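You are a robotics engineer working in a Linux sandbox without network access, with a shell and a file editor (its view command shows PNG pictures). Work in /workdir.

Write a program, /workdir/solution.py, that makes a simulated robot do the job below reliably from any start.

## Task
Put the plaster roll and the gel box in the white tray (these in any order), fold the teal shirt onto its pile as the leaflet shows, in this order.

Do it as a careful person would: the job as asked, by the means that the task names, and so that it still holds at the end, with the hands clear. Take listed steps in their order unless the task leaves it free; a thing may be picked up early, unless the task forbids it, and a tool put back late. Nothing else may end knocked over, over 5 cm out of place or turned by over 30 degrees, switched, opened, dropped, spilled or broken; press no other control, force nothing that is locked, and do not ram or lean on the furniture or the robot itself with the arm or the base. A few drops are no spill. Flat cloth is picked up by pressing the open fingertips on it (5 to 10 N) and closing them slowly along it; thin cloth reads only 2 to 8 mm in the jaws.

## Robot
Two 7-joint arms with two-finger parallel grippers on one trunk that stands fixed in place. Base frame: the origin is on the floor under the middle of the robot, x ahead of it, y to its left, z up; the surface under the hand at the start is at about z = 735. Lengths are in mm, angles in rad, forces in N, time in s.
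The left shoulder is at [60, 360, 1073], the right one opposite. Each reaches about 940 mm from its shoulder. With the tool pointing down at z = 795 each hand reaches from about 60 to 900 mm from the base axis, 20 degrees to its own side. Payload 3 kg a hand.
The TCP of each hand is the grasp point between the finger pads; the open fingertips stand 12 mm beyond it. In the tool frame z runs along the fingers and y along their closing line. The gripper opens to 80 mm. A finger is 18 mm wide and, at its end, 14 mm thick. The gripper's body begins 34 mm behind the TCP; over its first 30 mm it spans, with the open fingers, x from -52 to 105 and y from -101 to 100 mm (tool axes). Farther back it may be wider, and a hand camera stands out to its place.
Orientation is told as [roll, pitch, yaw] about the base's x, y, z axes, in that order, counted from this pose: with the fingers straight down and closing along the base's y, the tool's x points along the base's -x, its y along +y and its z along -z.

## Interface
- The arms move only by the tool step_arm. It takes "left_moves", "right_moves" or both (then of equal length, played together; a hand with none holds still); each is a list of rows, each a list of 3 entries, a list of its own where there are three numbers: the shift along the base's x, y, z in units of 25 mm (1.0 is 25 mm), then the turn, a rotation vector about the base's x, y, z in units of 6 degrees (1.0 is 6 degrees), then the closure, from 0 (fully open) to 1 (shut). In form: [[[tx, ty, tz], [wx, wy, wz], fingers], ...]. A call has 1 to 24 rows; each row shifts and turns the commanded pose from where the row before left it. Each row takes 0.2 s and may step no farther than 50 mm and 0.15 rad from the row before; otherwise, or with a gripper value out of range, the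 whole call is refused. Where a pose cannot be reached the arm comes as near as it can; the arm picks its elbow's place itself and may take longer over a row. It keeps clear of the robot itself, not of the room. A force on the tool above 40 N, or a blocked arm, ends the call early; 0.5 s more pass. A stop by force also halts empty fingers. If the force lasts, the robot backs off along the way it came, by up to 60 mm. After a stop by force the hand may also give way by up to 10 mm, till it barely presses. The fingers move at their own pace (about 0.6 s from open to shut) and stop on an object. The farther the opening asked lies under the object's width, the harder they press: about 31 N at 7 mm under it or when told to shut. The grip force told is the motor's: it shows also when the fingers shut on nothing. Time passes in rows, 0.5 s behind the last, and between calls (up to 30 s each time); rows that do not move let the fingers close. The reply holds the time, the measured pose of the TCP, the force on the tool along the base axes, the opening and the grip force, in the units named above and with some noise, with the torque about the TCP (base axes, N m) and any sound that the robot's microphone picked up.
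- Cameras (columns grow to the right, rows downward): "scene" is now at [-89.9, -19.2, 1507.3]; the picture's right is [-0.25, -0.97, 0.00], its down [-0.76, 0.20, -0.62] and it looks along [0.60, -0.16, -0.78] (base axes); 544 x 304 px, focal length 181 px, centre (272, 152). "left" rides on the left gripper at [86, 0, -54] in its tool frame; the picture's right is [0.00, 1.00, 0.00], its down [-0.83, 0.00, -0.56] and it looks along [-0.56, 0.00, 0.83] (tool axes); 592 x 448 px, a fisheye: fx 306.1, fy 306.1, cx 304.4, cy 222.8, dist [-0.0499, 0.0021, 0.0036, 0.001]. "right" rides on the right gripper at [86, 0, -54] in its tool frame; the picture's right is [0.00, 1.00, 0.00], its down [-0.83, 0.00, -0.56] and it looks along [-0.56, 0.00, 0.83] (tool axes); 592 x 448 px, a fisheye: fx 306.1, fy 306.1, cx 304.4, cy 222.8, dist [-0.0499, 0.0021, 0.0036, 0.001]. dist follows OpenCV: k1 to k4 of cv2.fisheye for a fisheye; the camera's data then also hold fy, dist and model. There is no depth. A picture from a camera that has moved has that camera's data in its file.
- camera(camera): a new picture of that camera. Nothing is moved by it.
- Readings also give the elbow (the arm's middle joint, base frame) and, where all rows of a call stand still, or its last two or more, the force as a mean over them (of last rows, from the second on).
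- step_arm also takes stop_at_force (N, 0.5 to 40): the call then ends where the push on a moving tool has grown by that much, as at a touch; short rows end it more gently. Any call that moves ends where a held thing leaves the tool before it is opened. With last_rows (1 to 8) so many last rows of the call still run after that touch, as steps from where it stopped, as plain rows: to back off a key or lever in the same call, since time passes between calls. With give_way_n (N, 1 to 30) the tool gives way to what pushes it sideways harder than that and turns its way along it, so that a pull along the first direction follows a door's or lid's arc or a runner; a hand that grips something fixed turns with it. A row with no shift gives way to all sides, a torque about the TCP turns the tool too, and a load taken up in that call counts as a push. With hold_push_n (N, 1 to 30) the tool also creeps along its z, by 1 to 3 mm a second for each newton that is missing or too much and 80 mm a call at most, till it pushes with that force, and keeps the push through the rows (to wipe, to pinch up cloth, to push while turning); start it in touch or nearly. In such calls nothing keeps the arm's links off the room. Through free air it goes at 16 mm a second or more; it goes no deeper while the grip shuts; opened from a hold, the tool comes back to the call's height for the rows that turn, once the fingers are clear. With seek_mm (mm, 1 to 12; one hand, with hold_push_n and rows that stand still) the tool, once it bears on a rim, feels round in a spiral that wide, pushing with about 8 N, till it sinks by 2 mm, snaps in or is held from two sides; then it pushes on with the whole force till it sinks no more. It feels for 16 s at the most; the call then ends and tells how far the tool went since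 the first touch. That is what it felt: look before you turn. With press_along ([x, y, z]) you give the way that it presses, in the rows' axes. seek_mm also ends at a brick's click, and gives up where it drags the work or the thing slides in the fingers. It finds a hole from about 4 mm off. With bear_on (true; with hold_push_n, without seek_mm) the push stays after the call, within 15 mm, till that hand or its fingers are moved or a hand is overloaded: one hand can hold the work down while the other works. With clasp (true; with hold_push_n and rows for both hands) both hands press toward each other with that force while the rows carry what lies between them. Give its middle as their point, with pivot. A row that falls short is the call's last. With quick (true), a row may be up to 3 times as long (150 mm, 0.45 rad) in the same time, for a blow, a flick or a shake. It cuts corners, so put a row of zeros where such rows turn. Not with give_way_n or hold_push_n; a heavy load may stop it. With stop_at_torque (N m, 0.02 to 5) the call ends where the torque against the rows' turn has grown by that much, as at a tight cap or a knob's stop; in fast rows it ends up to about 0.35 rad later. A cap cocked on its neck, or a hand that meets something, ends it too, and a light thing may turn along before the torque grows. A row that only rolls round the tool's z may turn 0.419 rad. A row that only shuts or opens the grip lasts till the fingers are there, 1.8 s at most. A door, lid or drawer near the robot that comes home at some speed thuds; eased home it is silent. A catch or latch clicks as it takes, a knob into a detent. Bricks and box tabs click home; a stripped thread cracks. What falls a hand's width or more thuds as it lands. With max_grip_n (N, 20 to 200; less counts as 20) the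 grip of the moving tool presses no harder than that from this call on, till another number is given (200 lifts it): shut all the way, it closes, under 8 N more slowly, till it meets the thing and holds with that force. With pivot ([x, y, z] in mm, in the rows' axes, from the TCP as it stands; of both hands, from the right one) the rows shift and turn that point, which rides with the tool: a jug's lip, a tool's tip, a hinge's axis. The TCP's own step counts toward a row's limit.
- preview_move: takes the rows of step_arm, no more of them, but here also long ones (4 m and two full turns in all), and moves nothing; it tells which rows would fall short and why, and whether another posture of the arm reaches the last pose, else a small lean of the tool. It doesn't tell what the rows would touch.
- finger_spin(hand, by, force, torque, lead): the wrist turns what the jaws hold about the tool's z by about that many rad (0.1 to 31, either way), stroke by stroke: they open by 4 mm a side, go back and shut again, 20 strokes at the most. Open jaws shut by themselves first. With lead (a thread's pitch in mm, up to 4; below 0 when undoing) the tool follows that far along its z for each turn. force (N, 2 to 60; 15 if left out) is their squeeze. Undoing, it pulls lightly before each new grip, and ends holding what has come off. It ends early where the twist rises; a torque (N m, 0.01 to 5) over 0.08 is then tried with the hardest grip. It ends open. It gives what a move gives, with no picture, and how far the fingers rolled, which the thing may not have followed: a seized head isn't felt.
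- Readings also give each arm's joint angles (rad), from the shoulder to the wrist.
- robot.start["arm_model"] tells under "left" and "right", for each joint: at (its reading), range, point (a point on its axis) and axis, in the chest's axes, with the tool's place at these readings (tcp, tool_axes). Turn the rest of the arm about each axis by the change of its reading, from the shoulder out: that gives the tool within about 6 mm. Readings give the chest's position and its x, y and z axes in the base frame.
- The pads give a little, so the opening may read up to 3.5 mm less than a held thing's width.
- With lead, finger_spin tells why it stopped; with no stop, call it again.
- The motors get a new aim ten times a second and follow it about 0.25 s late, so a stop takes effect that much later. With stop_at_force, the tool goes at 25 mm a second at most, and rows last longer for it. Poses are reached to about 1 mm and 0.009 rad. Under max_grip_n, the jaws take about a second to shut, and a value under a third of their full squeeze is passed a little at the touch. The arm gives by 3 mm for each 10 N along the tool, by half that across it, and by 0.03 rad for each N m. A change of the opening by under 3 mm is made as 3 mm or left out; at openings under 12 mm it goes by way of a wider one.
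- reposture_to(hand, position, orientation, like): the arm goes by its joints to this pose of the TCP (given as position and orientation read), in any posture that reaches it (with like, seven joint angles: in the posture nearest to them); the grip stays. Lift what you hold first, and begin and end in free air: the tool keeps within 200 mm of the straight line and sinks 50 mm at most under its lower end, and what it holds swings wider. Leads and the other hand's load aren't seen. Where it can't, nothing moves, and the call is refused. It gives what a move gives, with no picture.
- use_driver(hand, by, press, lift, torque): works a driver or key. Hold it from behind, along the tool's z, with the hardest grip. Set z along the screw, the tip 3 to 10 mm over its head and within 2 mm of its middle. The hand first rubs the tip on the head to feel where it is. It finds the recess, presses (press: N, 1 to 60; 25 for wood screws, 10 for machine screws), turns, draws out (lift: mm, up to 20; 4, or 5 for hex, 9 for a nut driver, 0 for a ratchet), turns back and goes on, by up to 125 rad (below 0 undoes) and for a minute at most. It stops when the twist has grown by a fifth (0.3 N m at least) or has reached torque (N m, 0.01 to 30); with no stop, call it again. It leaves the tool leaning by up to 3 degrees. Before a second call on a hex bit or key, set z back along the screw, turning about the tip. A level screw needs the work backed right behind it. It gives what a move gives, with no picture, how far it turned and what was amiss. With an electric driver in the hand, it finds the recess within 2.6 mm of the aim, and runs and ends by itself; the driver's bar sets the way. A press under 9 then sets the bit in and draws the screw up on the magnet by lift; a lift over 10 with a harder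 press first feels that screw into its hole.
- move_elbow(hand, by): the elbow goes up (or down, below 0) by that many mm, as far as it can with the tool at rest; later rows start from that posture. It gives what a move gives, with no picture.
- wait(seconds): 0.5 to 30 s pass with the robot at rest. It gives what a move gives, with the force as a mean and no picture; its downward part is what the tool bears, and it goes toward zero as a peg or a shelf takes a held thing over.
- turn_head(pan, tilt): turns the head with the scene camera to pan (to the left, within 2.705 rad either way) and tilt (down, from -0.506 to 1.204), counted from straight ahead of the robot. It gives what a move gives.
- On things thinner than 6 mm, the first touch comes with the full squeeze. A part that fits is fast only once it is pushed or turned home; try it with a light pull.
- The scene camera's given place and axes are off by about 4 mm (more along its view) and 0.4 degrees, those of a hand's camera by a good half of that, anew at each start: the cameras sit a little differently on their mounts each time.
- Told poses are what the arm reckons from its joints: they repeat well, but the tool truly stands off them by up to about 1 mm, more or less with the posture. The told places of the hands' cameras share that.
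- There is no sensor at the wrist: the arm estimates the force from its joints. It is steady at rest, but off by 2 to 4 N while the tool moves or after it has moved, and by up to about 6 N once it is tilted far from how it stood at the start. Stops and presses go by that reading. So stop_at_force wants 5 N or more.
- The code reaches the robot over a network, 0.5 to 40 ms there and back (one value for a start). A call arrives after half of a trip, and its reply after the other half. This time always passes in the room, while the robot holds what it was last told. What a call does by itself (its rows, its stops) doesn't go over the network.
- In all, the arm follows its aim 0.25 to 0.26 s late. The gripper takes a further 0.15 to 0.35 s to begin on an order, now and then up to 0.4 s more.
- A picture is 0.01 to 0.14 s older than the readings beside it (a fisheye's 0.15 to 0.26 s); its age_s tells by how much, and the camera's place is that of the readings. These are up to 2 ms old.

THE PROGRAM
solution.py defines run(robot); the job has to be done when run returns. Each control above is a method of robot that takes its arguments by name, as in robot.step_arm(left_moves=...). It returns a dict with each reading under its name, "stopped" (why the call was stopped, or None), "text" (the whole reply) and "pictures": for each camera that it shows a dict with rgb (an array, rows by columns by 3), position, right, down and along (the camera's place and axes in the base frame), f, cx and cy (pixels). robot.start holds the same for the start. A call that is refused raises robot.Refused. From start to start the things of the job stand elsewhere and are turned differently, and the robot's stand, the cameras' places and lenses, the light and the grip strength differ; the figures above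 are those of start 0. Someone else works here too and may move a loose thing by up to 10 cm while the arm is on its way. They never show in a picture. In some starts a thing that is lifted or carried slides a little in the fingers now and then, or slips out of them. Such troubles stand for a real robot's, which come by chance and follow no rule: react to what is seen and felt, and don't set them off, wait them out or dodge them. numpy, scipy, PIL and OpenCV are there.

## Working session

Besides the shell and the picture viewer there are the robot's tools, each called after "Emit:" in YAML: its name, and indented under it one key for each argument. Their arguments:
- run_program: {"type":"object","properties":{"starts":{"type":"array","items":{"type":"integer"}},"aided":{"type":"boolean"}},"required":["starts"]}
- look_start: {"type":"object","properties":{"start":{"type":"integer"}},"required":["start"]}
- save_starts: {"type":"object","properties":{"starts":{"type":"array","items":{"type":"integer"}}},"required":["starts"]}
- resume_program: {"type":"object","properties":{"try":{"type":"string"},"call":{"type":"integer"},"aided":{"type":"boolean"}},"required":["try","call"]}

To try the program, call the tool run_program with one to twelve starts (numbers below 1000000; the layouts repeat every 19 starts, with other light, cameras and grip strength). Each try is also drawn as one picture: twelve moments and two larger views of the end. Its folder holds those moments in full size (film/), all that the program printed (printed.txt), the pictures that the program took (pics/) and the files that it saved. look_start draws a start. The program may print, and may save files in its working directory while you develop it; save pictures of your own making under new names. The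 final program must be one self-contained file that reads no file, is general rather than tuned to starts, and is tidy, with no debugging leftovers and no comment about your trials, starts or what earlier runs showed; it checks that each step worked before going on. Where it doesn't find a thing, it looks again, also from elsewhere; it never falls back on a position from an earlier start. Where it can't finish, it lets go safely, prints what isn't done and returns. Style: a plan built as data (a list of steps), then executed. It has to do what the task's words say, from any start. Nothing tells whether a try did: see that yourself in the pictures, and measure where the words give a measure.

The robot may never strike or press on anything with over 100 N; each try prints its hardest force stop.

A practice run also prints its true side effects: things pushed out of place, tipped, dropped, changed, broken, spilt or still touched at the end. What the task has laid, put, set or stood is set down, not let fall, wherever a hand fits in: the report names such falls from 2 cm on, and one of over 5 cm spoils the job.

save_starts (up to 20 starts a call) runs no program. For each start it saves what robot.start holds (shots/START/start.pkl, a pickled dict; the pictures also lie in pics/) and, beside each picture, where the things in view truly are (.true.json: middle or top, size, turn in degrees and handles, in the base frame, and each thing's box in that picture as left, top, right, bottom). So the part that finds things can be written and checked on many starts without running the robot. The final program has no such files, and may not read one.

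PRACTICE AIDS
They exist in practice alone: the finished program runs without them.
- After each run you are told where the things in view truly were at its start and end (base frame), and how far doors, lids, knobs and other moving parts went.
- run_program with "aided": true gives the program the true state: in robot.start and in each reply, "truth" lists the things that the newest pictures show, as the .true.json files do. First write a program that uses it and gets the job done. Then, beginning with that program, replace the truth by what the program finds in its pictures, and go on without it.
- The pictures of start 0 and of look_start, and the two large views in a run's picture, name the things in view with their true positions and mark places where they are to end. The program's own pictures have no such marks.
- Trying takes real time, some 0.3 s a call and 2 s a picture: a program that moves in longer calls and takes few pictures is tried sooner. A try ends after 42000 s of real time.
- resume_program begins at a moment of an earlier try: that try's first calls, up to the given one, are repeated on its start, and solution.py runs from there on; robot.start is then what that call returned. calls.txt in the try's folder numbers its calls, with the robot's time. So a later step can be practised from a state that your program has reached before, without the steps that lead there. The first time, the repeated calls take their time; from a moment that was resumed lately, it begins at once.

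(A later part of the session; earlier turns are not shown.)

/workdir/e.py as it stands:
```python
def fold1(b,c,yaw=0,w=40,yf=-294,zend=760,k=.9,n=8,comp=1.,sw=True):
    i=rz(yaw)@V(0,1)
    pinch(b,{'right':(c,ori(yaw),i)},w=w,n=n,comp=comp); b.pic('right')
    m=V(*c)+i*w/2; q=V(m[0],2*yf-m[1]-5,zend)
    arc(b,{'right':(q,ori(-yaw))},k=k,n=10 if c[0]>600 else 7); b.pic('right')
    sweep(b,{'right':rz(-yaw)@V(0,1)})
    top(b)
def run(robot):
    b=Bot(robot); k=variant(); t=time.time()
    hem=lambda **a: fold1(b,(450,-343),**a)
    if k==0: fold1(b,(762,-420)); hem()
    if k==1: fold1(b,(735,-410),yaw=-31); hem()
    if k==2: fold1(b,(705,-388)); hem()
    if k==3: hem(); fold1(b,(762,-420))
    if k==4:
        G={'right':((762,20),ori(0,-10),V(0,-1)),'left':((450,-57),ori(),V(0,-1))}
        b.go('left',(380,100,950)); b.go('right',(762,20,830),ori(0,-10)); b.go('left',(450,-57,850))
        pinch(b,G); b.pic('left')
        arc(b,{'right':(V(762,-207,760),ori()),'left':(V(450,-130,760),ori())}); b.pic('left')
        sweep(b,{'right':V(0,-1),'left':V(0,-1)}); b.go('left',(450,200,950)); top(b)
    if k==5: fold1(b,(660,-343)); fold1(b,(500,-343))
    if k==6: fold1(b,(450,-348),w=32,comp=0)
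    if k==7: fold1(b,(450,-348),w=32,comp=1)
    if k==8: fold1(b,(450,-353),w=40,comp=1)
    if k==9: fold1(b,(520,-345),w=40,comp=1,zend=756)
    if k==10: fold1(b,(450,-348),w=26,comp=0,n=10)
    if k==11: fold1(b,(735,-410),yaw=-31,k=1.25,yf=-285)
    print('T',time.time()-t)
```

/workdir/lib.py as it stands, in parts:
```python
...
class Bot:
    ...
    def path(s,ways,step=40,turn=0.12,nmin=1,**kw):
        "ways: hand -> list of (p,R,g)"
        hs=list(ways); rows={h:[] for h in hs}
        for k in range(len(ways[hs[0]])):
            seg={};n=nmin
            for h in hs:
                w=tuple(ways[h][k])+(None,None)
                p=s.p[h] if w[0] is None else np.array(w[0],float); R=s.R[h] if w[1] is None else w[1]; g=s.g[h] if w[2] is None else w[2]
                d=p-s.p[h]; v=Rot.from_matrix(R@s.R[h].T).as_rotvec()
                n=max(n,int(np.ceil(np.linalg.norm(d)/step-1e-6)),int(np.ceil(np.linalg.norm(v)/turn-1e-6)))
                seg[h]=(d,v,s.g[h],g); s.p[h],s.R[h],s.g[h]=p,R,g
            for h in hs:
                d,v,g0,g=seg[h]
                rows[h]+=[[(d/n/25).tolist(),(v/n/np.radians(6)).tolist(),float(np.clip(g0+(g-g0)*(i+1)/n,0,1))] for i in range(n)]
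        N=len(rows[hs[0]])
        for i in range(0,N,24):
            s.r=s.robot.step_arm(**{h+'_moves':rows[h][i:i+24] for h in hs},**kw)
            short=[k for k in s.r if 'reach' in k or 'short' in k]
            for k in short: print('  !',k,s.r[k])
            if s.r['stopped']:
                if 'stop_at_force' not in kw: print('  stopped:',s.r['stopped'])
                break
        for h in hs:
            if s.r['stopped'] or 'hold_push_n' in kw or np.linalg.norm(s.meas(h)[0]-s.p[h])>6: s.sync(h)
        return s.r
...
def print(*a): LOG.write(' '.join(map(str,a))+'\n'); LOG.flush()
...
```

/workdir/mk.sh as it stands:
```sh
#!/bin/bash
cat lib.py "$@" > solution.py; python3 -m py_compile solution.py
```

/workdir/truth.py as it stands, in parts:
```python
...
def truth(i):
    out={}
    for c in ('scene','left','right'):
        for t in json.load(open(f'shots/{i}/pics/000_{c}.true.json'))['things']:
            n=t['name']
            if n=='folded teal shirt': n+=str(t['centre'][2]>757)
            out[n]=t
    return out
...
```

Emit:
run_program:
  starts: [0,19,38,57,76,95,114,133,152,171,190,209]
  aided: true

```text
start 0: the program crashed; ended at 3 s after 1 calls; force stops 0; side effects: shirt is still touched; picture: runs/006_start0/film.png
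truly, at the start (base frame, mm): plaster roll middle [738.0, 117.0, 747.0], turned 5.0 degrees; shirt tray top [575.0, 210.0, 739.0], turned -83.0 degrees; gel box middle [467.0, 51.0, 748.0], turned -35.0 degrees; teal shirt middle [661.0, -200.0, 737.0], its own corners (two of the hem, then the upper outer ends) [[429.0, -367.0, 737.0], [430.0, -34.0, 737.0], [776.0, 52.0, 738.0], [776.0, -453.0, 738.0]], the middle of its top edge [864.0, -200.0, 737.0], 100% lying open; white tray middle [575.0, 210.0, 750.0], turned -83.0 degrees; red tape gun middle [589.0, 404.0, 764.0], turned 10.0 degrees; folded teal shirt middle [596.0, -560.0, 766.0], turned -97.0 degrees; folded teal shirt middle [593.0, -574.0, 745.0], turned -99.0 degrees
truly, at the end (base frame, mm): plaster roll middle [738.0, 117.0, 747.0], turned 5.0 degrees; shirt tray top [575.0, 210.0, 739.0], turned -83.0 degrees; gel box middle [467.0, 51.0, 748.0], turned -35.0 degrees; teal shirt middle [661.0, -200.0, 737.0], its own corners (two of the hem, then the upper outer ends) [[429.0, -367.0, 737.0], [430.0, -34.0, 737.0], [776.0, 52.0, 738.0], [776.0, -453.0, 736.0]], the middle of its top edge [864.0, -200.0, 737.0], 100% lying open; folded teal shirt middle [596.0, -560.0, 766.0], turned -97.0 degrees; folded teal shirt middle [593.0, -574.0, 745.0], turned -99.0 degrees; white tray middle [575.0, 210.0, 750.0], turned -83.0 degrees; red tape gun middle [589.0, 404.0, 764.0], turned 10.0 degrees; leaflet middle [884.0, -737.0, 868.0], turned -101.0 degrees
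Traceback (most recent call last):
  File "solution.py", line 113, in run
    if k==0: fold1(b,(762,-420)); hem()
             ~~~~~^^^^^^^^^^^^^^
  File "solution.py", line 105, in fold1
    pinch(b,{'right':(c,ori(yaw),i)},w=w,n=n,comp=comp); b.pic('right')
    ~~~~~^^^^^^^^^^^^^^^^^^^^^^^^^^^^^^^^^^^^^^^^^^^^^^
  File "solution.py", line 89, in pinch
    b.path({h:[()] for h in G},nmin=2,hold_push_n=push)
    ~~~~~~^^^^^^^^^^^^^^^^^^^^^^^^^^^^^^^^^^^^^^^^^^^^^
  File "solution.py", line 36, in path
    p=s.p[h] if w[0] is None else np.array(w[0],float); R=s.R[h] if w[1] is None else w[1]; g=s.g[h] if w[2] is None else w[2]
                                                                                                        ~^^^
IndexError: tuple index out of range

start 19: the program crashed; ended at 3 s after 1 calls; force stops 0; side effects: shirt is still touched; picture: runs/006_start19/film.png
truly, at the start (base frame, mm): plaster roll middle [738.0, 117.0, 747.0], turned 5.0 degrees; shirt tray top [575.0, 210.0, 739.0], turned -83.0 degrees; gel box middle [467.0, 51.0, 748.0], turned -35.0 degrees; teal shirt middle [661.0, -200.0, 737.0], its own corners (two of the hem, then the upper outer ends) [[429.0, -367.0, 737.0], [430.0, -34.0, 737.0], [776.0, 52.0, 738.0], [776.0, -453.0, 738.0]], the middle of its top edge [864.0, -200.0, 737.0], 100% lying open; white tray middle [575.0, 210.0, 750.0], turned -83.0 degrees; red tape gun middle [589.0, 404.0, 764.0], turned 10.0 degrees
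truly, at the end (base frame, mm): plaster roll middle [738.0, 117.0, 747.0], turned 5.0 degrees; shirt tray top [575.0, 210.0, 739.0], turned -83.0 degrees; gel box middle [467.0, 51.0, 748.0], turned -35.0 degrees; teal shirt middle [661.0, -200.0, 737.0], its own corners (two of the hem, then the upper outer ends) [[429.0, -367.0, 737.0], [430.0, -34.0, 737.0], [776.0, 52.0, 738.0], [777.0, -452.0, 738.0]], the middle of its top edge [864.0, -200.0, 737.0], 100% lying open; folded teal shirt middle [596.0, -560.0, 766.0], turned -97.0 degrees; folded teal shirt middle [593.0, -574.0, 745.0], turned -99.0 degrees; white tray middle [575.0, 210.0, 750.0], turned -83.0 degrees; leaflet middle [884.0, -737.0, 868.0], turned -101.0 degrees; red tape gun middle [589.0, 404.0, 764.0], turned 10.0 degrees
Traceback (most recent call last):
  File "solution.py", line 114, in run
    if k==1: fold1(b,(735,-410),yaw=-31); hem()
             ~~~~~^^^^^^^^^^^^^^^^^^^^^^
  File "solution.py", line 105, in fold1
    pinch(b,{'right':(c,ori(yaw),i)},w=w,n=n,comp=comp); b.pic('right')
    ~~~~~^^^^^^^^^^^^^^^^^^^^^^^^^^^^^^^^^^^^^^^^^^^^^^
  File "solution.py", line 89, in pinch
    b.path({h:[()] for h in G},nmin=2,hold_push_n=push)
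    ~~~~~~^^^^^^^^^^^^^^^^^^^^^^^^^^^^^^^^^^^^^^^^^^^^^
  File "solution.py", line 36, in path
    p=s.p[h] if w[0] is None else np.array(w[0],float); R=s.R[h] if w[1] is None else w[1]; g=s.g[h] if w[2] is None else w[2]
                                                                                                        ~^^^
IndexError: tuple index out of range

start 38: the program crashed; ended at 2 s after 1 calls; force stops 0; side effects: shirt is still touched; picture: runs/006_start38/film.png
truly, at the start (base frame, mm): plaster roll middle [738.0, 117.0, 747.0], turned 5.0 degrees; shirt tray top [575.0, 210.0, 739.0], turned -83.0 degrees; gel box middle [467.0, 51.0, 748.0], turned -35.0 degrees; teal shirt middle [661.0, -200.0, 737.0], its own corners (two of the hem, then the upper outer ends) [[429.0, -367.0, 737.0], [430.0, -34.0, 737.0], [776.0, 52.0, 738.0], [776.0, -453.0, 738.0]], the middle of its top edge [864.0, -200.0, 737.0], 100% lying open; white tray middle [575.0, 210.0, 750.0], turned -83.0 degrees; red tape gun middle [589.0, 404.0, 764.0], turned 10.0 degrees; folded teal shirt middle [596.0, -560.0, 766.0], turned -97.0 degrees; folded teal shirt middle [593.0, -574.0, 745.0], turned -99.0 degrees
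truly, at the end (base frame, mm): plaster roll middle [738.0, 117.0, 747.0], turned 5.0 degrees; shirt tray top [575.0, 210.0, 739.0], turned -83.0 degrees; gel box middle [467.0, 51.0, 748.0], turned -35.0 degrees; teal shirt middle [661.0, -200.0, 737.0], its own corners (two of the hem, then the upper outer ends) [[430.0, -367.0, 737.0], [430.0, -34.0, 737.0], [776.0, 52.0, 738.0], [776.0, -452.0, 737.0]], the middle of its top edge [864.0, -200.0, 737.0], 100% lying open; folded teal shirt middle [596.0, -560.0, 766.0], turned -97.0 degrees; folded teal shirt middle [593.0, -574.0, 745.0], turned -99.0 degrees; white tray middle [575.0, 210.0, 750.0], turned -83.0 degrees; red tape gun middle [589.0, 404.0, 764.0], turned 10.0 degrees; leaflet middle [884.0, -737.0, 868.0], turned -101.0 degrees
Traceback (most recent call last):
  File "solution.py", line 115, in run
    if k==2: fold1(b,(705,-388)); hem()
             ~~~~~^^^^^^^^^^^^^^
  File "solution.py", line 105, in fold1
    pinch(b,{'right':(c,ori(yaw),i)},w=w,n=n,comp=comp); b.pic('right')
    ~~~~~^^^^^^^^^^^^^^^^^^^^^^^^^^^^^^^^^^^^^^^^^^^^^^
  File "solution.py", line 89, in pinch
    b.path({h:[()] for h in G},nmin=2,hold_push_n=push)
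    ~~~~~~^^^^^^^^^^^^^^^^^^^^^^^^^^^^^^^^^^^^^^^^^^^^^
  File "solution.py", line 36, in path
    p=s.p[h] if w[0] is None else np.array(w[0],float); R=s.R[h] if w[1] is None else w[1]; g=s.g[h] if w[2] is None else w[2]
                                                                                                        ~^^^
IndexError: tuple index out of range

start 57: the program crashed; ended at 2 s after 1 calls; force stops 0; side effects: shirt is still touched; picture: runs/006_start57/film.png
truly, at the start (base frame, mm): plaster roll middle [738.0, 117.0, 747.0], turned 5.0 degrees; shirt tray top [575.0, 210.0, 739.0], turned -83.0 degrees; gel box middle [467.0, 51.0, 748.0], turned -35.0 degrees; teal shirt middle [661.0, -200.0, 737.0], its own corners (two of the hem, then the upper outer ends) [[429.0, -367.0, 737.0], [430.0, -34.0, 737.0], [776.0, 52.0, 738.0], [776.0, -453.0, 738.0]], the middle of its top edge [864.0, -200.0, 737.0], 100% lying open; white tray middle [575.0, 210.0, 750.0], turned -83.0 degrees; folded teal shirt middle [596.0, -560.0, 766.0], turned -97.0 degrees; folded teal shirt middle [593.0, -574.0, 745.0], turned -99.0 degrees; red tape gun middle [589.0, 404.0, 764.0], turned 10.0 degrees
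truly, at the end (base frame, mm): plaster roll middle [738.0, 117.0, 747.0], turned 5.0 degrees; shirt tray top [575.0, 210.0, 739.0], turned -83.0 degrees; gel box middle [467.0, 51.0, 748.0], turned -35.0 degrees; teal shirt middle [661.0, -200.0, 737.0], its own corners (two of the hem, then the upper outer ends) [[430.0, -367.0, 737.0], [430.0, -34.0, 737.0], [776.0, 52.0, 738.0], [776.0, -453.0, 738.0]], the middle of its top edge [864.0, -200.0, 737.0], 100% lying open; folded teal shirt middle [596.0, -560.0, 766.0], turned -97.0 degrees; folded teal shirt middle [593.0, -574.0, 745.0], turned -99.0 degrees; white tray middle [575.0, 210.0, 750.0], turned -83.0 degrees; red tape gun middle [589.0, 404.0, 764.0], turned 10.0 degrees
Traceback (most recent call last):
  File "solution.py", line 116, in run
    if k==3: hem(); fold1(b,(762,-420))
             ~~~^^
  File "solution.py", line 112, in <lambda>
    hem=lambda **a: fold1(b,(450,-343),**a)
                    ~~~~~^^^^^^^^^^^^^^^^^^
  File "solution.py", line 105, in fold1
    pinch(b,{'right':(c,ori(yaw),i)},w=w,n=n,comp=comp); b.pic('right')
    ~~~~~^^^^^^^^^^^^^^^^^^^^^^^^^^^^^^^^^^^^^^^^^^^^^^
  File "solution.py", line 89, in pinch
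    b.path({h:[()] for h in G},nmin=2,hold_push_n=push)
    ~~~~~~^^^^^^^^^^^^^^^^^^^^^^^^^^^^^^^^^^^^^^^^^^^^^
  File "solution.py", line 36, in path
    p=s.p[h] if w[0] is None else np.array(w[0],float); R=s.R[h] if w[1] is None else w[1]; g=s.g[h] if w[2] is None else w[2]
                                                                                                        ~^^^
IndexError: tuple index out of range

start 76: the program crashed; ended at 7 s after 4 calls; force stops 0; side effects: none; picture: runs/006_start76/film.png
truly, at the start (base frame, mm): plaster roll middle [738.0, 117.0, 747.0], turned 5.0 degrees; shirt tray top [575.0, 210.0, 739.0], turned -83.0 degrees; gel box middle [467.0, 51.0, 748.0], turned -35.0 degrees; teal shirt middle [661.0, -200.0, 737.0], its own corners (two of the hem, then the upper outer ends) [[429.0, -367.0, 737.0], [430.0, -34.0, 737.0], [776.0, 52.0, 738.0], [776.0, -453.0, 738.0]], the middle of its top edge [864.0, -200.0, 737.0], 100% lying open; white tray middle [575.0, 210.0, 750.0], turned -83.0 degrees; red tape gun middle [589.0, 404.0, 764.0], turned 10.0 degrees; folded teal shirt middle [596.0, -560.0, 766.0], turned -97.0 degrees; folded teal shirt middle [593.0, -574.0, 745.0], turned -99.0 degrees
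truly, at the end (base frame, mm): plaster roll middle [738.0, 117.0, 747.0], turned 5.0 degrees; shirt tray top [575.0, 210.0, 739.0], turned -83.0 degrees; gel box middle [467.0, 51.0, 748.0], turned -35.0 degrees; teal shirt middle [661.0, -200.0, 737.0], its own corners (two of the hem, then the upper outer ends) [[429.0, -367.0, 737.0], [430.0, -34.0, 737.0], [776.0, 52.0, 738.0], [776.0, -453.0, 738.0]], the middle of its top edge [864.0, -200.0, 737.0], 100% lying open; white tray middle [575.0, 210.0, 750.0], turned -83.0 degrees; red tape gun middle [589.0, 404.0, 764.0], turned 10.0 degrees
Traceback (most recent call last):
  File "solution.py", line 120, in run
    pinch(b,G); b.pic('left')
    ~~~~~^^^^^
  File "solution.py", line 89, in pinch
    b.path({h:[()] for h in G},nmin=2,hold_push_n=push)
    ~~~~~~^^^^^^^^^^^^^^^^^^^^^^^^^^^^^^^^^^^^^^^^^^^^^
  File "solution.py", line 36, in path
    p=s.p[h] if w[0] is None else np.array(w[0],float); R=s.R[h] if w[1] is None else w[1]; g=s.g[h] if w[2] is None else w[2]
                                                                                                        ~^^^
IndexError: tuple index out of range

start 95: the program crashed; ended at 3 s after 1 calls; force stops 0; side effects: shirt is still touched; picture: runs/006_start95/film.png
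truly, at the start (base frame, mm): plaster roll middle [738.0, 117.0, 747.0], turned 5.0 degrees; shirt tray top [575.0, 210.0, 739.0], turned -83.0 degrees; gel box middle [467.0, 51.0, 748.0], turned -35.0 degrees; teal shirt middle [661.0, -200.0, 737.0], its own corners (two of the hem, then the upper outer ends) [[429.0, -367.0, 737.0], [430.0, -34.0, 737.0], [776.0, 52.0, 738.0], [776.0, -453.0, 738.0]], the middle of its top edge [864.0, -200.0, 737.0], 100% lying open; white tray middle [575.0, 210.0, 750.0], turned -83.0 degrees; red tape gun middle [589.0, 404.0, 764.0], turned 10.0 degrees
truly, at the end (base frame, mm): plaster roll middle [738.0, 117.0, 747.0], turned 5.0 degrees; shirt tray top [575.0, 210.0, 739.0], turned -83.0 degrees; gel box middle [467.0, 51.0, 748.0], turned -35.0 degrees; teal shirt middle [661.0, -200.0, 737.0], its own corners (two of the hem, then the upper outer ends) [[430.0, -367.0, 737.0], [430.0, -34.0, 737.0], [776.0, 52.0, 738.0], [776.0, -453.0, 738.0]], the middle of its top edge [864.0, -200.0, 737.0], 100% lying open; folded teal shirt middle [596.0, -560.0, 766.0], turned -97.0 degrees; folded teal shirt middle [593.0, -574.0, 745.0], turned -99.0 degrees; white tray middle [575.0, 210.0, 750.0], turned -83.0 degrees; red tape gun middle [589.0, 404.0, 764.0], turned 10.0 degrees
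Traceback (most recent call last):
  File "solution.py", line 123, in run
    if k==5: fold1(b,(660,-343)); fold1(b,(500,-343))
             ~~~~~^^^^^^^^^^^^^^
  File "solution.py", line 105, in fold1
    pinch(b,{'right':(c,ori(yaw),i)},w=w,n=n,comp=comp); b.pic('right')
    ~~~~~^^^^^^^^^^^^^^^^^^^^^^^^^^^^^^^^^^^^^^^^^^^^^^
  File "solution.py", line 89, in pinch
    b.path({h:[()] for h in G},nmin=2,hold_push_n=push)
    ~~~~~~^^^^^^^^^^^^^^^^^^^^^^^^^^^^^^^^^^^^^^^^^^^^^
  File "solution.py", line 36, in path
    p=s.p[h] if w[0] is None else np.array(w[0],float); R=s.R[h] if w[1] is None else w[1]; g=s.g[h] if w[2] is None else w[2]
                                                                                                        ~^^^
IndexError: tuple index out of range

start 114: the program crashed; ended at 3 s after 1 calls; force stops 0; side effects: shirt is still touched; picture: runs/006_start114/film.png
truly, at the start (base frame, mm): plaster roll middle [738.0, 117.0, 747.0], turned 5.0 degrees; shirt tray top [575.0, 210.0, 739.0], turned -83.0 degrees; gel box middle [467.0, 51.0, 748.0], turned -35.0 degrees; teal shirt middle [661.0, -200.0, 737.0], its own corners (two of the hem, then the upper outer ends) [[430.0, -367.0, 737.0], [430.0, -34.0, 737.0], [776.0, 52.0, 738.0], [776.0, -452.0, 738.0]], the middle of its top edge [864.0, -200.0, 737.0], 100% lying open; white tray middle [575.0, 210.0, 750.0], turned -83.0 degrees; red tape gun middle [589.0, 404.0, 764.0], turned 10.0 degrees; brown carton right wall middle [555.0, 610.0, 739.0], turned to 2.0 degrees (shut 90.0, open 0.0)
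truly, at the end (base frame, mm): plaster roll middle [738.0, 117.0, 747.0], turned 5.0 degrees; shirt tray top [575.0, 210.0, 739.0], turned -83.0 degrees; gel box middle [467.0, 51.0, 748.0], turned -35.0 degrees; teal shirt middle [661.0, -200.0, 737.0], its own corners (two of the hem, then the upper outer ends) [[430.0, -366.0, 737.0], [430.0, -34.0, 737.0], [776.0, 52.0, 738.0], [776.0, -452.0, 738.0]], the middle of its top edge [864.0, -200.0, 737.0], 100% lying open; folded teal shirt middle [596.0, -560.0, 766.0], turned -97.0 degrees; folded teal shirt middle [594.0, -574.0, 745.0], turned -99.0 degrees; white tray middle [575.0, 210.0, 750.0], turned -83.0 degrees; red tape gun middle [589.0, 404.0, 764.0], turned 10.0 degrees; brown carton right wall middle [555.0, 610.0, 739.0], turned to 2.0 degrees (shut 90.0, open 0.0)
truly, parts that move: brown carton right wall turns from 90 (shut) to 0 (open) degrees: 2 at the start, 2 to 2 on the way, 2 at the end
Traceback (most recent call last):
  File "solution.py", line 124, in run
    if k==6: fold1(b,(450,-348),w=32,comp=0)
             ~~~~~^^^^^^^^^^^^^^^^^^^^^^^^^^
  File "solution.py", line 105, in fold1
    pinch(b,{'right':(c,ori(yaw),i)},w=w,n=n,comp=comp); b.pic('right')
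    ~~~~~^^^^^^^^^^^^^^^^^^^^^^^^^^^^^^^^^^^^^^^^^^^^^^
  File "solution.py", line 89, in pinch
    b.path({h:[()] for h in G},nmin=2,hold_push_n=push)
    ~~~~~~^^^^^^^^^^^^^^^^^^^^^^^^^^^^^^^^^^^^^^^^^^^^^
  File "solution.py", line 36, in path
    p=s.p[h] if w[0] is None else np.array(w[0],float); R=s.R[h] if w[1] is None else w[1]; g=s.g[h] if w[2] is None else w[2]
                                                                                                        ~^^^
IndexError: tuple index out of range

start 133: the program crashed; ended at 2 s after 1 calls; force stops 0; side effects: shirt is still touched; picture: runs/006_start133/film.png
truly, at the start (base frame, mm): plaster roll middle [738.0, 117.0, 747.0], turned 5.0 degrees; shirt tray top [575.0, 210.0, 739.0], turned -83.0 degrees; gel box middle [467.0, 51.0, 748.0], turned -35.0 degrees; teal shirt middle [661.0, -200.0, 737.0], its own corners (two of the hem, then the upper outer ends) [[429.0, -367.0, 737.0], [430.0, -34.0, 737.0], [776.0, 52.0, 738.0], [776.0, -453.0, 738.0]], the middle of its top edge [864.0, -200.0, 737.0], 100% lying open; red tape gun middle [589.0, 404.0, 764.0], turned 10.0 degrees; white tray middle [575.0, 210.0, 750.0], turned -83.0 degrees; folded teal shirt middle [596.0, -560.0, 766.0], turned -97.0 degrees; folded teal shirt middle [593.0, -574.0, 745.0], turned -99.0 degrees
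truly, at the end (base frame, mm): plaster roll middle [738.0, 117.0, 747.0], turned 5.0 degrees; shirt tray top [575.0, 210.0, 739.0], turned -83.0 degrees; gel box middle [467.0, 51.0, 748.0], turned -35.0 degrees; teal shirt middle [661.0, -200.0, 737.0], its own corners (two of the hem, then the upper outer ends) [[430.0, -366.0, 737.0], [430.0, -34.0, 737.0], [776.0, 52.0, 738.0], [776.0, -453.0, 738.0]], the middle of its top edge [864.0, -200.0, 737.0], 100% lying open; folded teal shirt middle [596.0, -560.0, 766.0], turned -97.0 degrees; folded teal shirt middle [593.0, -574.0, 745.0], turned -99.0 degrees; red tape gun middle [589.0, 404.0, 764.0], turned 10.0 degrees; white tray middle [575.0, 210.0, 750.0], turned -83.0 degrees
Traceback (most recent call last):
  File "solution.py", line 125, in run
    if k==7: fold1(b,(450,-348),w=32,comp=1)
             ~~~~~^^^^^^^^^^^^^^^^^^^^^^^^^^
  File "solution.py", line 105, in fold1
    pinch(b,{'right':(c,ori(yaw),i)},w=w,n=n,comp=comp); b.pic('right')
    ~~~~~^^^^^^^^^^^^^^^^^^^^^^^^^^^^^^^^^^^^^^^^^^^^^^
  File "solution.py", line 89, in pinch
    b.path({h:[()] for h in G},nmin=2,hold_push_n=push)
    ~~~~~~^^^^^^^^^^^^^^^^^^^^^^^^^^^^^^^^^^^^^^^^^^^^^
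  File "solution.py", line 36, in path
    p=s.p[h] if w[0] is None else np.array(w[0],float); R=s.R[h] if w[1] is None else w[1]; g=s.g[h] if w[2] is None else w[2]
                                                                                                        ~^^^
IndexError: tuple index out of range

start 152: the program crashed; ended at 2 s after 1 calls; force stops 0; side effects: shirt is still touched; picture: runs/006_start152/film.png
truly, at the start (base frame, mm): plaster roll middle [738.0, 117.0, 747.0], turned 5.0 degrees; shirt tray top [575.0, 210.0, 739.0], turned -83.0 degrees; gel box middle [467.0, 51.0, 748.0], turned -35.0 degrees; teal shirt middle [661.0, -200.0, 737.0], its own corners (two of the hem, then the upper outer ends) [[429.0, -367.0, 737.0], [430.0, -34.0, 737.0], [776.0, 52.0, 738.0], [776.0, -453.0, 738.0]], the middle of its top edge [864.0, -200.0, 737.0], 100% lying open; red tape gun middle [589.0, 404.0, 764.0], turned 10.0 degrees; white tray middle [575.0, 210.0, 750.0], turned -83.0 degrees; folded teal shirt middle [596.0, -560.0, 766.0], turned -97.0 degrees; folded teal shirt middle [593.0, -574.0, 745.0], turned -99.0 degrees; brown carton right wall middle [555.0, 610.0, 739.0], turned to 2.0 degrees (shut 90.0, open 0.0); brown carton right top flap middle [638.0, 610.0, 739.0], turned to -0.0 degrees (shut 90.0, open 0.0); brown carton right bottom flap middle [473.0, 610.0, 739.0], turned to -0.0 degrees (shut 90.0, open 0.0)
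truly, at the end (base frame, mm): plaster roll middle [738.0, 117.0, 747.0], turned 5.0 degrees; shirt tray top [575.0, 210.0, 739.0], turned -83.0 degrees; gel box middle [467.0, 51.0, 748.0], turned -35.0 degrees; teal shirt middle [661.0, -200.0, 737.0], its own corners (two of the hem, then the upper outer ends) [[429.0, -366.0, 737.0], [430.0, -34.0, 737.0], [776.0, 52.0, 738.0], [776.0, -453.0, 738.0]], the middle of its top edge [864.0, -200.0, 737.0], 100% lying open; folded teal shirt middle [596.0, -560.0, 766.0], turned -97.0 degrees; folded teal shirt middle [593.0, -574.0, 745.0], turned -99.0 degrees; red tape gun middle [589.0, 404.0, 764.0], turned 10.0 degrees; white tray middle [575.0, 210.0, 750.0], turned -83.0 degrees; brown carton right wall middle [555.0, 610.0, 739.0], turned to 2.0 degrees (shut 90.0, open 0.0); brown carton right top flap middle [638.0, 610.0, 739.0], turned to -0.0 degrees (shut 90.0, open 0.0); brown carton right bottom flap middle [473.0, 610.0, 739.0], turned to -0.0 degrees (shut 90.0, open 0.0)
truly, parts that move: brown carton right wall turns from 90 (shut) to 0 (open) degrees: 2 at the start, 2 to 2 on the way, 2 at the end; brown carton right top flap turns from 90 (shut) to 0 (open) degrees: -0 at the start, -0 to -0 on the way, -0 at the end; brown carton right bottom flap turns from 90 (shut) to 0 (open) degrees: -0 at the start, -0 to -0 on the way, -0 at the end
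Traceback (most recent call last):
  File "solution.py", line 126, in run
    if k==8: fold1(b,(450,-353),w=40,comp=1)
             ~~~~~^^^^^^^^^^^^^^^^^^^^^^^^^^
  File "solution.py", line 105, in fold1
    pinch(b,{'right':(c,ori(yaw),i)},w=w,n=n,comp=comp); b.pic('right')
    ~~~~~^^^^^^^^^^^^^^^^^^^^^^^^^^^^^^^^^^^^^^^^^^^^^^
  File "solution.py", line 89, in pinch
    b.path({h:[()] for h in G},nmin=2,hold_push_n=push)
    ~~~~~~^^^^^^^^^^^^^^^^^^^^^^^^^^^^^^^^^^^^^^^^^^^^^
  File "solution.py", line 36, in path
    p=s.p[h] if w[0] is None else np.array(w[0],float); R=s.R[h] if w[1] is None else w[1]; g=s.g[h] if w[2] is None else w[2]
                                                                                                        ~^^^
IndexError: tuple index out of range

start 171: the program crashed; ended at 2 s after 1 calls; force stops 0; side effects: shirt is still touched; picture: runs/006_start171/film.png
truly, at the start (base frame, mm): plaster roll middle [738.0, 117.0, 747.0], turned 5.0 degrees; shirt tray top [575.0, 210.0, 739.0], turned -83.0 degrees; gel box middle [467.0, 51.0, 748.0], turned -35.0 degrees; teal shirt middle [661.0, -200.0, 737.0], its own corners (two of the hem, then the upper outer ends) [[429.0, -367.0, 737.0], [430.0, -34.0, 737.0], [776.0, 52.0, 738.0], [776.0, -453.0, 738.0]], the middle of its top edge [864.0, -200.0, 737.0], 100% lying open; white tray middle [575.0, 210.0, 750.0], turned -83.0 degrees; red tape gun middle [589.0, 404.0, 764.0], turned 10.0 degrees; folded teal shirt middle [596.0, -560.0, 766.0], turned -97.0 degrees; folded teal shirt middle [593.0, -574.0, 745.0], turned -99.0 degrees; brown carton right wall middle [555.0, 610.0, 739.0], turned to 2.0 degrees (shut 90.0, open 0.0); brown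 carton right bottom flap middle [473.0, 610.0, 739.0], turned to -0.0 degrees (shut 90.0, open 0.0); brown carton right top flap middle [638.0, 610.0, 739.0], turned to -0.0 degrees (shut 90.0, open 0.0)
truly, at the end (base frame, mm): plaster roll middle [738.0, 117.0, 747.0], turned 5.0 degrees; shirt tray top [575.0, 210.0, 739.0], turned -83.0 degrees; gel box middle [467.0, 51.0, 748.0], turned -35.0 degrees; teal shirt middle [661.0, -200.0, 737.0], its own corners (two of the hem, then the upper outer ends) [[430.0, -367.0, 737.0], [429.0, -34.0, 737.0], [776.0, 52.0, 738.0], [776.0, -453.0, 738.0]], the middle of its top edge [864.0, -200.0, 737.0], 100% lying open; folded teal shirt middle [596.0, -560.0, 766.0], turned -97.0 degrees; folded teal shirt middle [593.0, -574.0, 745.0], turned -99.0 degrees; white tray middle [575.0, 210.0, 750.0], turned -83.0 degrees; red tape gun middle [589.0, 404.0, 764.0], turned 10.0 degrees; brown carton right wall middle [555.0, 610.0, 739.0], turned to 2.0 degrees (shut 90.0, open 0.0); brown carton right bottom flap middle [473.0, 610.0, 739.0], turned to -0.0 degrees (shut 90.0, open 0.0); brown carton right top flap middle [638.0, 610.0, 739.0], turned to -0.0 degrees (shut 90.0, open 0.0)
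truly, parts that move: brown carton right wall turns from 90 (shut) to 0 (open) degrees: 2 at the start, 2 to 2 on the way, 2 at the end; brown carton right bottom flap turns from 90 (shut) to 0 (open) degrees: -0 at the start, -0 to -0 on the way, -0 at the end; brown carton right top flap turns from 90 (shut) to 0 (open) degrees: -0 at the start, -0 to -0 on the way, -0 at the end
Traceback (most recent call last):
  File "solution.py", line 127, in run
    if k==9: fold1(b,(520,-345),w=40,comp=1,zend=756)
             ~~~~~^^^^^^^^^^^^^^^^^^^^^^^^^^^^^^^^^^^
  File "solution.py", line 105, in fold1
    pinch(b,{'right':(c,ori(yaw),i)},w=w,n=n,comp=comp); b.pic('right')
    ~~~~~^^^^^^^^^^^^^^^^^^^^^^^^^^^^^^^^^^^^^^^^^^^^^^
  File "solution.py", line 89, in pinch
    b.path({h:[()] for h in G},nmin=2,hold_push_n=push)
    ~~~~~~^^^^^^^^^^^^^^^^^^^^^^^^^^^^^^^^^^^^^^^^^^^^^
  File "solution.py", line 36, in path
    p=s.p[h] if w[0] is None else np.array(w[0],float); R=s.R[h] if w[1] is None else w[1]; g=s.g[h] if w[2] is None else w[2]
                                                                                                        ~^^^
IndexError: tuple index out of range

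start 190: the program crashed; ended at 3 s after 1 calls; force stops 0; side effects: shirt is still touched; picture: runs/006_start190/film.png
truly, at the start (base frame, mm): plaster roll middle [738.0, 117.0, 747.0], turned 5.0 degrees; shirt tray top [575.0, 210.0, 739.0], turned -83.0 degrees; gel box middle [467.0, 51.0, 748.0], turned -35.0 degrees; teal shirt middle [661.0, -200.0, 737.0], its own corners (two of the hem, then the upper outer ends) [[429.0, -367.0, 737.0], [430.0, -34.0, 737.0], [776.0, 52.0, 738.0], [776.0, -453.0, 738.0]], the middle of its top edge [864.0, -200.0, 737.0], 100% lying open; white tray middle [575.0, 210.0, 750.0], turned -83.0 degrees; red tape gun middle [589.0, 404.0, 764.0], turned 10.0 degrees; folded teal shirt middle [596.0, -560.0, 766.0], turned -97.0 degrees; folded teal shirt middle [593.0, -574.0, 745.0], turned -99.0 degrees
truly, at the end (base frame, mm): plaster roll middle [738.0, 117.0, 747.0], turned 5.0 degrees; shirt tray top [575.0, 210.0, 739.0], turned -83.0 degrees; gel box middle [467.0, 51.0, 748.0], turned -35.0 degrees; teal shirt middle [661.0, -200.0, 737.0], its own corners (two of the hem, then the upper outer ends) [[430.0, -366.0, 737.0], [430.0, -34.0, 737.0], [776.0, 52.0, 738.0], [776.0, -453.0, 738.0]], the middle of its top edge [864.0, -200.0, 737.0], 100% lying open; folded teal shirt middle [596.0, -560.0, 766.0], turned -97.0 degrees; folded teal shirt middle [593.0, -574.0, 745.0], turned -99.0 degrees; white tray middle [575.0, 210.0, 750.0], turned -83.0 degrees; red tape gun middle [589.0, 404.0, 764.0], turned 10.0 degrees
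Traceback (most recent call last):
  File "solution.py", line 128, in run
    if k==10: fold1(b,(450,-348),w=26,comp=0,n=10)
              ~~~~~^^^^^^^^^^^^^^^^^^^^^^^^^^^^^^^
  File "solution.py", line 105, in fold1
    pinch(b,{'right':(c,ori(yaw),i)},w=w,n=n,comp=comp); b.pic('right')
    ~~~~~^^^^^^^^^^^^^^^^^^^^^^^^^^^^^^^^^^^^^^^^^^^^^^
  File "solution.py", line 89, in pinch
    b.path({h:[()] for h in G},nmin=2,hold_push_n=push)
    ~~~~~~^^^^^^^^^^^^^^^^^^^^^^^^^^^^^^^^^^^^^^^^^^^^^
  File "solution.py", line 36, in path
    p=s.p[h] if w[0] is None else np.array(w[0],float); R=s.R[h] if w[1] is None else w[1]; g=s.g[h] if w[2] is None else w[2]
                                                                                                        ~^^^
IndexError: tuple index out of range

start 209: the program crashed; ended at 3 s after 1 calls; force stops 0; side effects: shirt is still touched; picture: runs/006_start209/film.png
truly, at the start (base frame, mm): plaster roll middle [738.0, 117.0, 747.0], turned 5.0 degrees; shirt tray top [575.0, 210.0, 739.0], turned -83.0 degrees; gel box middle [467.0, 51.0, 748.0], turned -35.0 degrees; teal shirt middle [661.0, -200.0, 737.0], its own corners (two of the hem, then the upper outer ends) [[430.0, -367.0, 737.0], [430.0, -34.0, 737.0], [776.0, 52.0, 738.0], [776.0, -452.0, 738.0]], the middle of its top edge [864.0, -200.0, 737.0], 100% lying open; white tray middle [575.0, 210.0, 750.0], turned -83.0 degrees; red tape gun middle [589.0, 404.0, 764.0], turned 10.0 degrees; folded teal shirt middle [596.0, -560.0, 766.0], turned -97.0 degrees; folded teal shirt middle [594.0, -574.0, 745.0], turned -99.0 degrees
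truly, at the end (base frame, mm): plaster roll middle [738.0, 117.0, 747.0], turned 5.0 degrees; shirt tray top [575.0, 210.0, 739.0], turned -83.0 degrees; gel box middle [467.0, 51.0, 748.0], turned -35.0 degrees; teal shirt middle [661.0, -200.0, 737.0], its own corners (two of the hem, then the upper outer ends) [[430.0, -367.0, 737.0], [430.0, -34.0, 737.0], [776.0, 52.0, 738.0], [776.0, -452.0, 737.0]], the middle of its top edge [864.0, -200.0, 737.0], 100% lying open; folded teal shirt middle [596.0, -560.0, 766.0], turned -97.0 degrees; folded teal shirt middle [594.0, -574.0, 745.0], turned -99.0 degrees; white tray middle [575.0, 210.0, 750.0], turned -83.0 degrees; leaflet middle [884.0, -737.0, 868.0], turned -101.0 degrees; red tape gun middle [589.0, 404.0, 764.0], turned 10.0 degrees
Traceback (most recent call last):
  File "solution.py", line 129, in run
    if k==11: fold1(b,(735,-410),yaw=-31,k=1.25,yf=-285)
              ~~~~~^^^^^^^^^^^^^^^^^^^^^^^^^^^^^^^^^^^^^
  File "solution.py", line 105, in fold1
    pinch(b,{'right':(c,ori(yaw),i)},w=w,n=n,comp=comp); b.pic('right')
    ~~~~~^^^^^^^^^^^^^^^^^^^^^^^^^^^^^^^^^^^^^^^^^^^^^^
  File "solution.py", line 89, in pinch
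    b.path({h:[()] for h in G},nmin=2,hold_push_n=push)
    ~~~~~~^^^^^^^^^^^^^^^^^^^^^^^^^^^^^^^^^^^^^^^^^^^^^
  File "solution.py", line 36, in path
    p=s.p[h] if w[0] is None else np.array(w[0],float); R=s.R[h] if w[1] is None else w[1]; g=s.g[h] if w[2] is None else w[2]
                                                                                                        ~^^^
IndexError: tuple index out of range
```

```bash
cd /workdir; for d in $(ls -d runs/006_* | sort -V); do echo $d $(grep -E '^shut' $d/log.txt | sed 's/.* w //' | tr '\n' ';') $(grep -E '^T|!|stopp' $d/log.txt); done; python3 osheet.py 6 'o*.png' 5 0.58
```

```text
runs/006_start0
runs/006_start19
runs/006_start38
runs/006_start57
runs/006_start76 ! left hand out of reach, approached as far as the arm can row 4 (row 4: the arm would meet the other arm; short by 15.0 mm and 0.0 rad) ! left hand out of reach, approached as far as the arm can row 1 (row 1: the arm would meet the other arm; short by 32.0 mm and 0.0 rad)
runs/006_start95
runs/006_start114
runs/006_start133
runs/006_start152
runs/006_start171
runs/006_start190
runs/006_start209Traceback (most recent call last):
  File "/workdir/osheet.py", line 16, in <module>
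    H=max(i.shape[0] for i in ims); W=max(i.shape[1] for i in ims)
ValueError: max() iterable argument is empty
```

View /workdir/v/a.png

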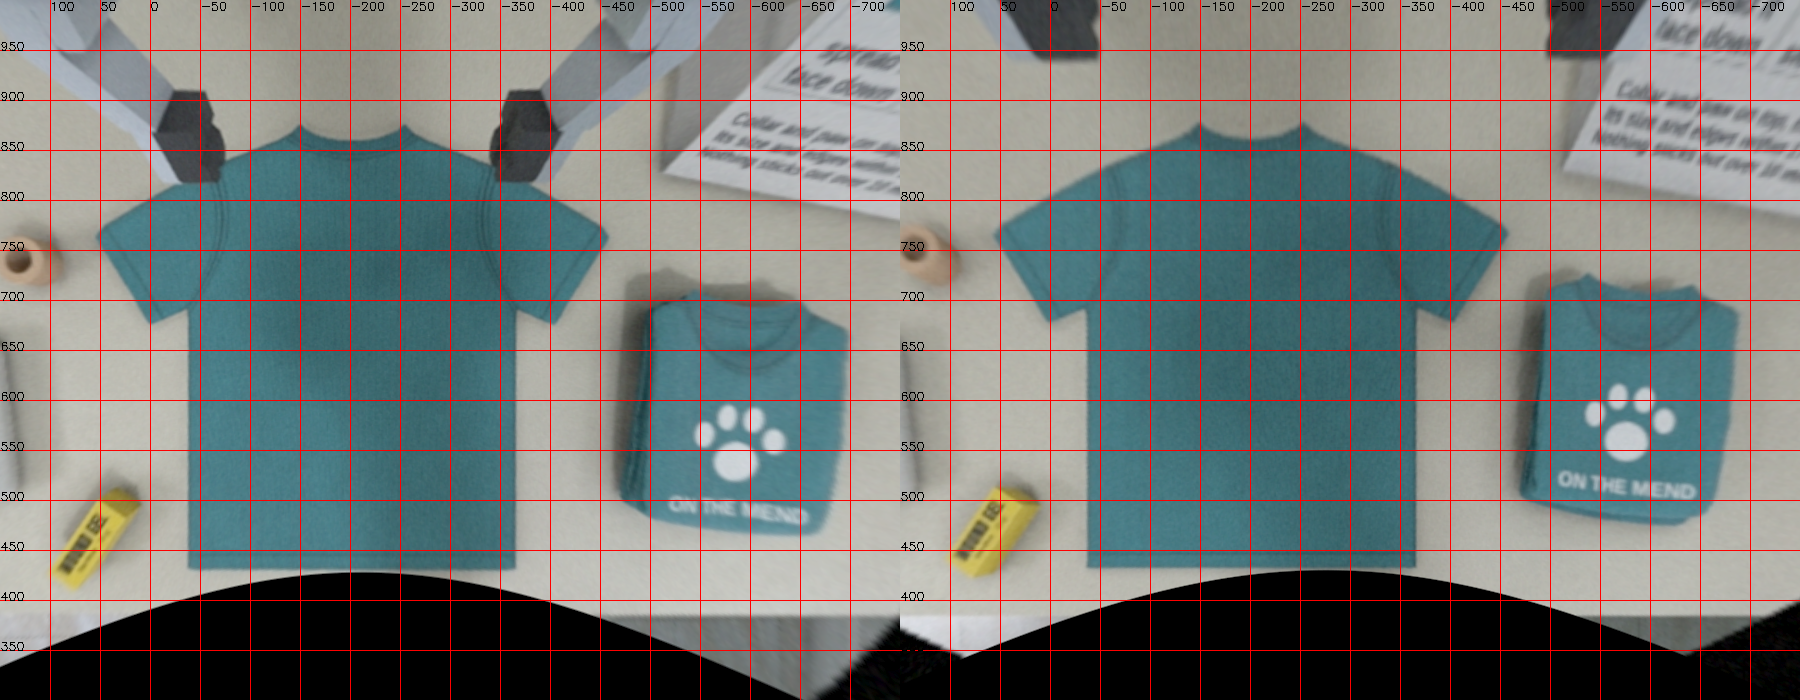

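```bash
cd /workdir; sed -i 's/w=tuple(ways\[h\]\[k\])+(None,None)/w=tuple(ways[h][k])+(None,None,None)/' lib.py
cat > mock.py <<'E'
import sys,os,pickle,numpy as np,runpy,json,copy
from scipy.spatial.transform import Rotation as Rot
sys.path.insert(0,'/workdir'); os.chdir('/workdir'); from truth import truth
class Refused(Exception): pass
class M:
    Refused=Refused
    def __init__(s,i):
        s.start=pickle.load(open(f'/workdir/shots/{i}/start.pkl','rb')); s.start['truth']=TR[i]; s.r=copy.deepcopy(s.start); s.t=0
    def step_arm(s,**k):
        n=None
        for h in('left','right'):
            rows=k.get(h+'_moves')
            if rows is None: continue
            json.dumps(rows); assert 1<=len(rows)<=24,len(rows); assert n in(None,len(rows)); n=len(rows)
            p=np.array(s.r[h+'_position']); R=Rot.from_euler('xyz',s.r[h+'_orientation'])
            for d,w,g in rows:
                q=3 if k.get('quick') else 1
                assert np.linalg.norm(d)*25<=50.001*q and np.linalg.norm(w)*np.radians(6)<=.42*q and 0<=g<=1,(d,w,g)
                p=p+np.array(d)*25; R=Rot.from_rotvec(np.array(w)*np.radians(6))*R
            s.r[h+'_position']=p.tolist(); s.r[h+'_orientation']=R.as_euler('xyz').tolist(); s.r[h+'_width']=max(4,80*(1-g))
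        s.r['clock']+=.2*n+.5
        return dict(s.r)
    def camera(s,camera): return {'pictures':{camera:s.start['pictures'][camera]},'truth':s.start['truth']}
    def preview_move(s,**k): return {'text':'','stopped':None}
    def __getattr__(s,n): return lambda **k: dict(s.r)
TR={i:list(truth(i).values()) for i in range(19)}
for k in map(int,sys.argv[1:]):
    d=f'/tmp/mock/x_start{k}'; os.makedirs(d,exist_ok=True); os.chdir(d)
    m=M(k%19); runpy.run_path('/workdir/solution.py')['run'](m); print(k,'ok %.0fs'%m.r['clock'],end='; ')
E
python3 - <<'E'
s=open('e.py').read()
a=s.index("    if k==4:"); b=s.index("    if k==5:")
s=s[:a]+"    if k==4: fold1(b,(620,-343)); fold1(b,(735,-300),yf=-240)\n"+s[b:]
s=s.replace("fold1(b,(620,-343)); fold1(b,(735,-300),yf=-240)","fold1(b,(735,-400),w=50); fold1(b,(480,-343))")
open('e.py','w').write(s)
E
./mk.sh e.py; python3 mock.py 0 19 38 57 76 95 114 133 152 171 190 209
```

```text
0 ok 25s; 19 ok 25s; 38 ok 25s; 57 ok 25s; 76 ok 25s; 95 ok 24s; 114 ok 12s; 133 ok 12s; 152 ok 12s; 171 ok 12s; 190 ok 12s; 209 ok 12s; 
```

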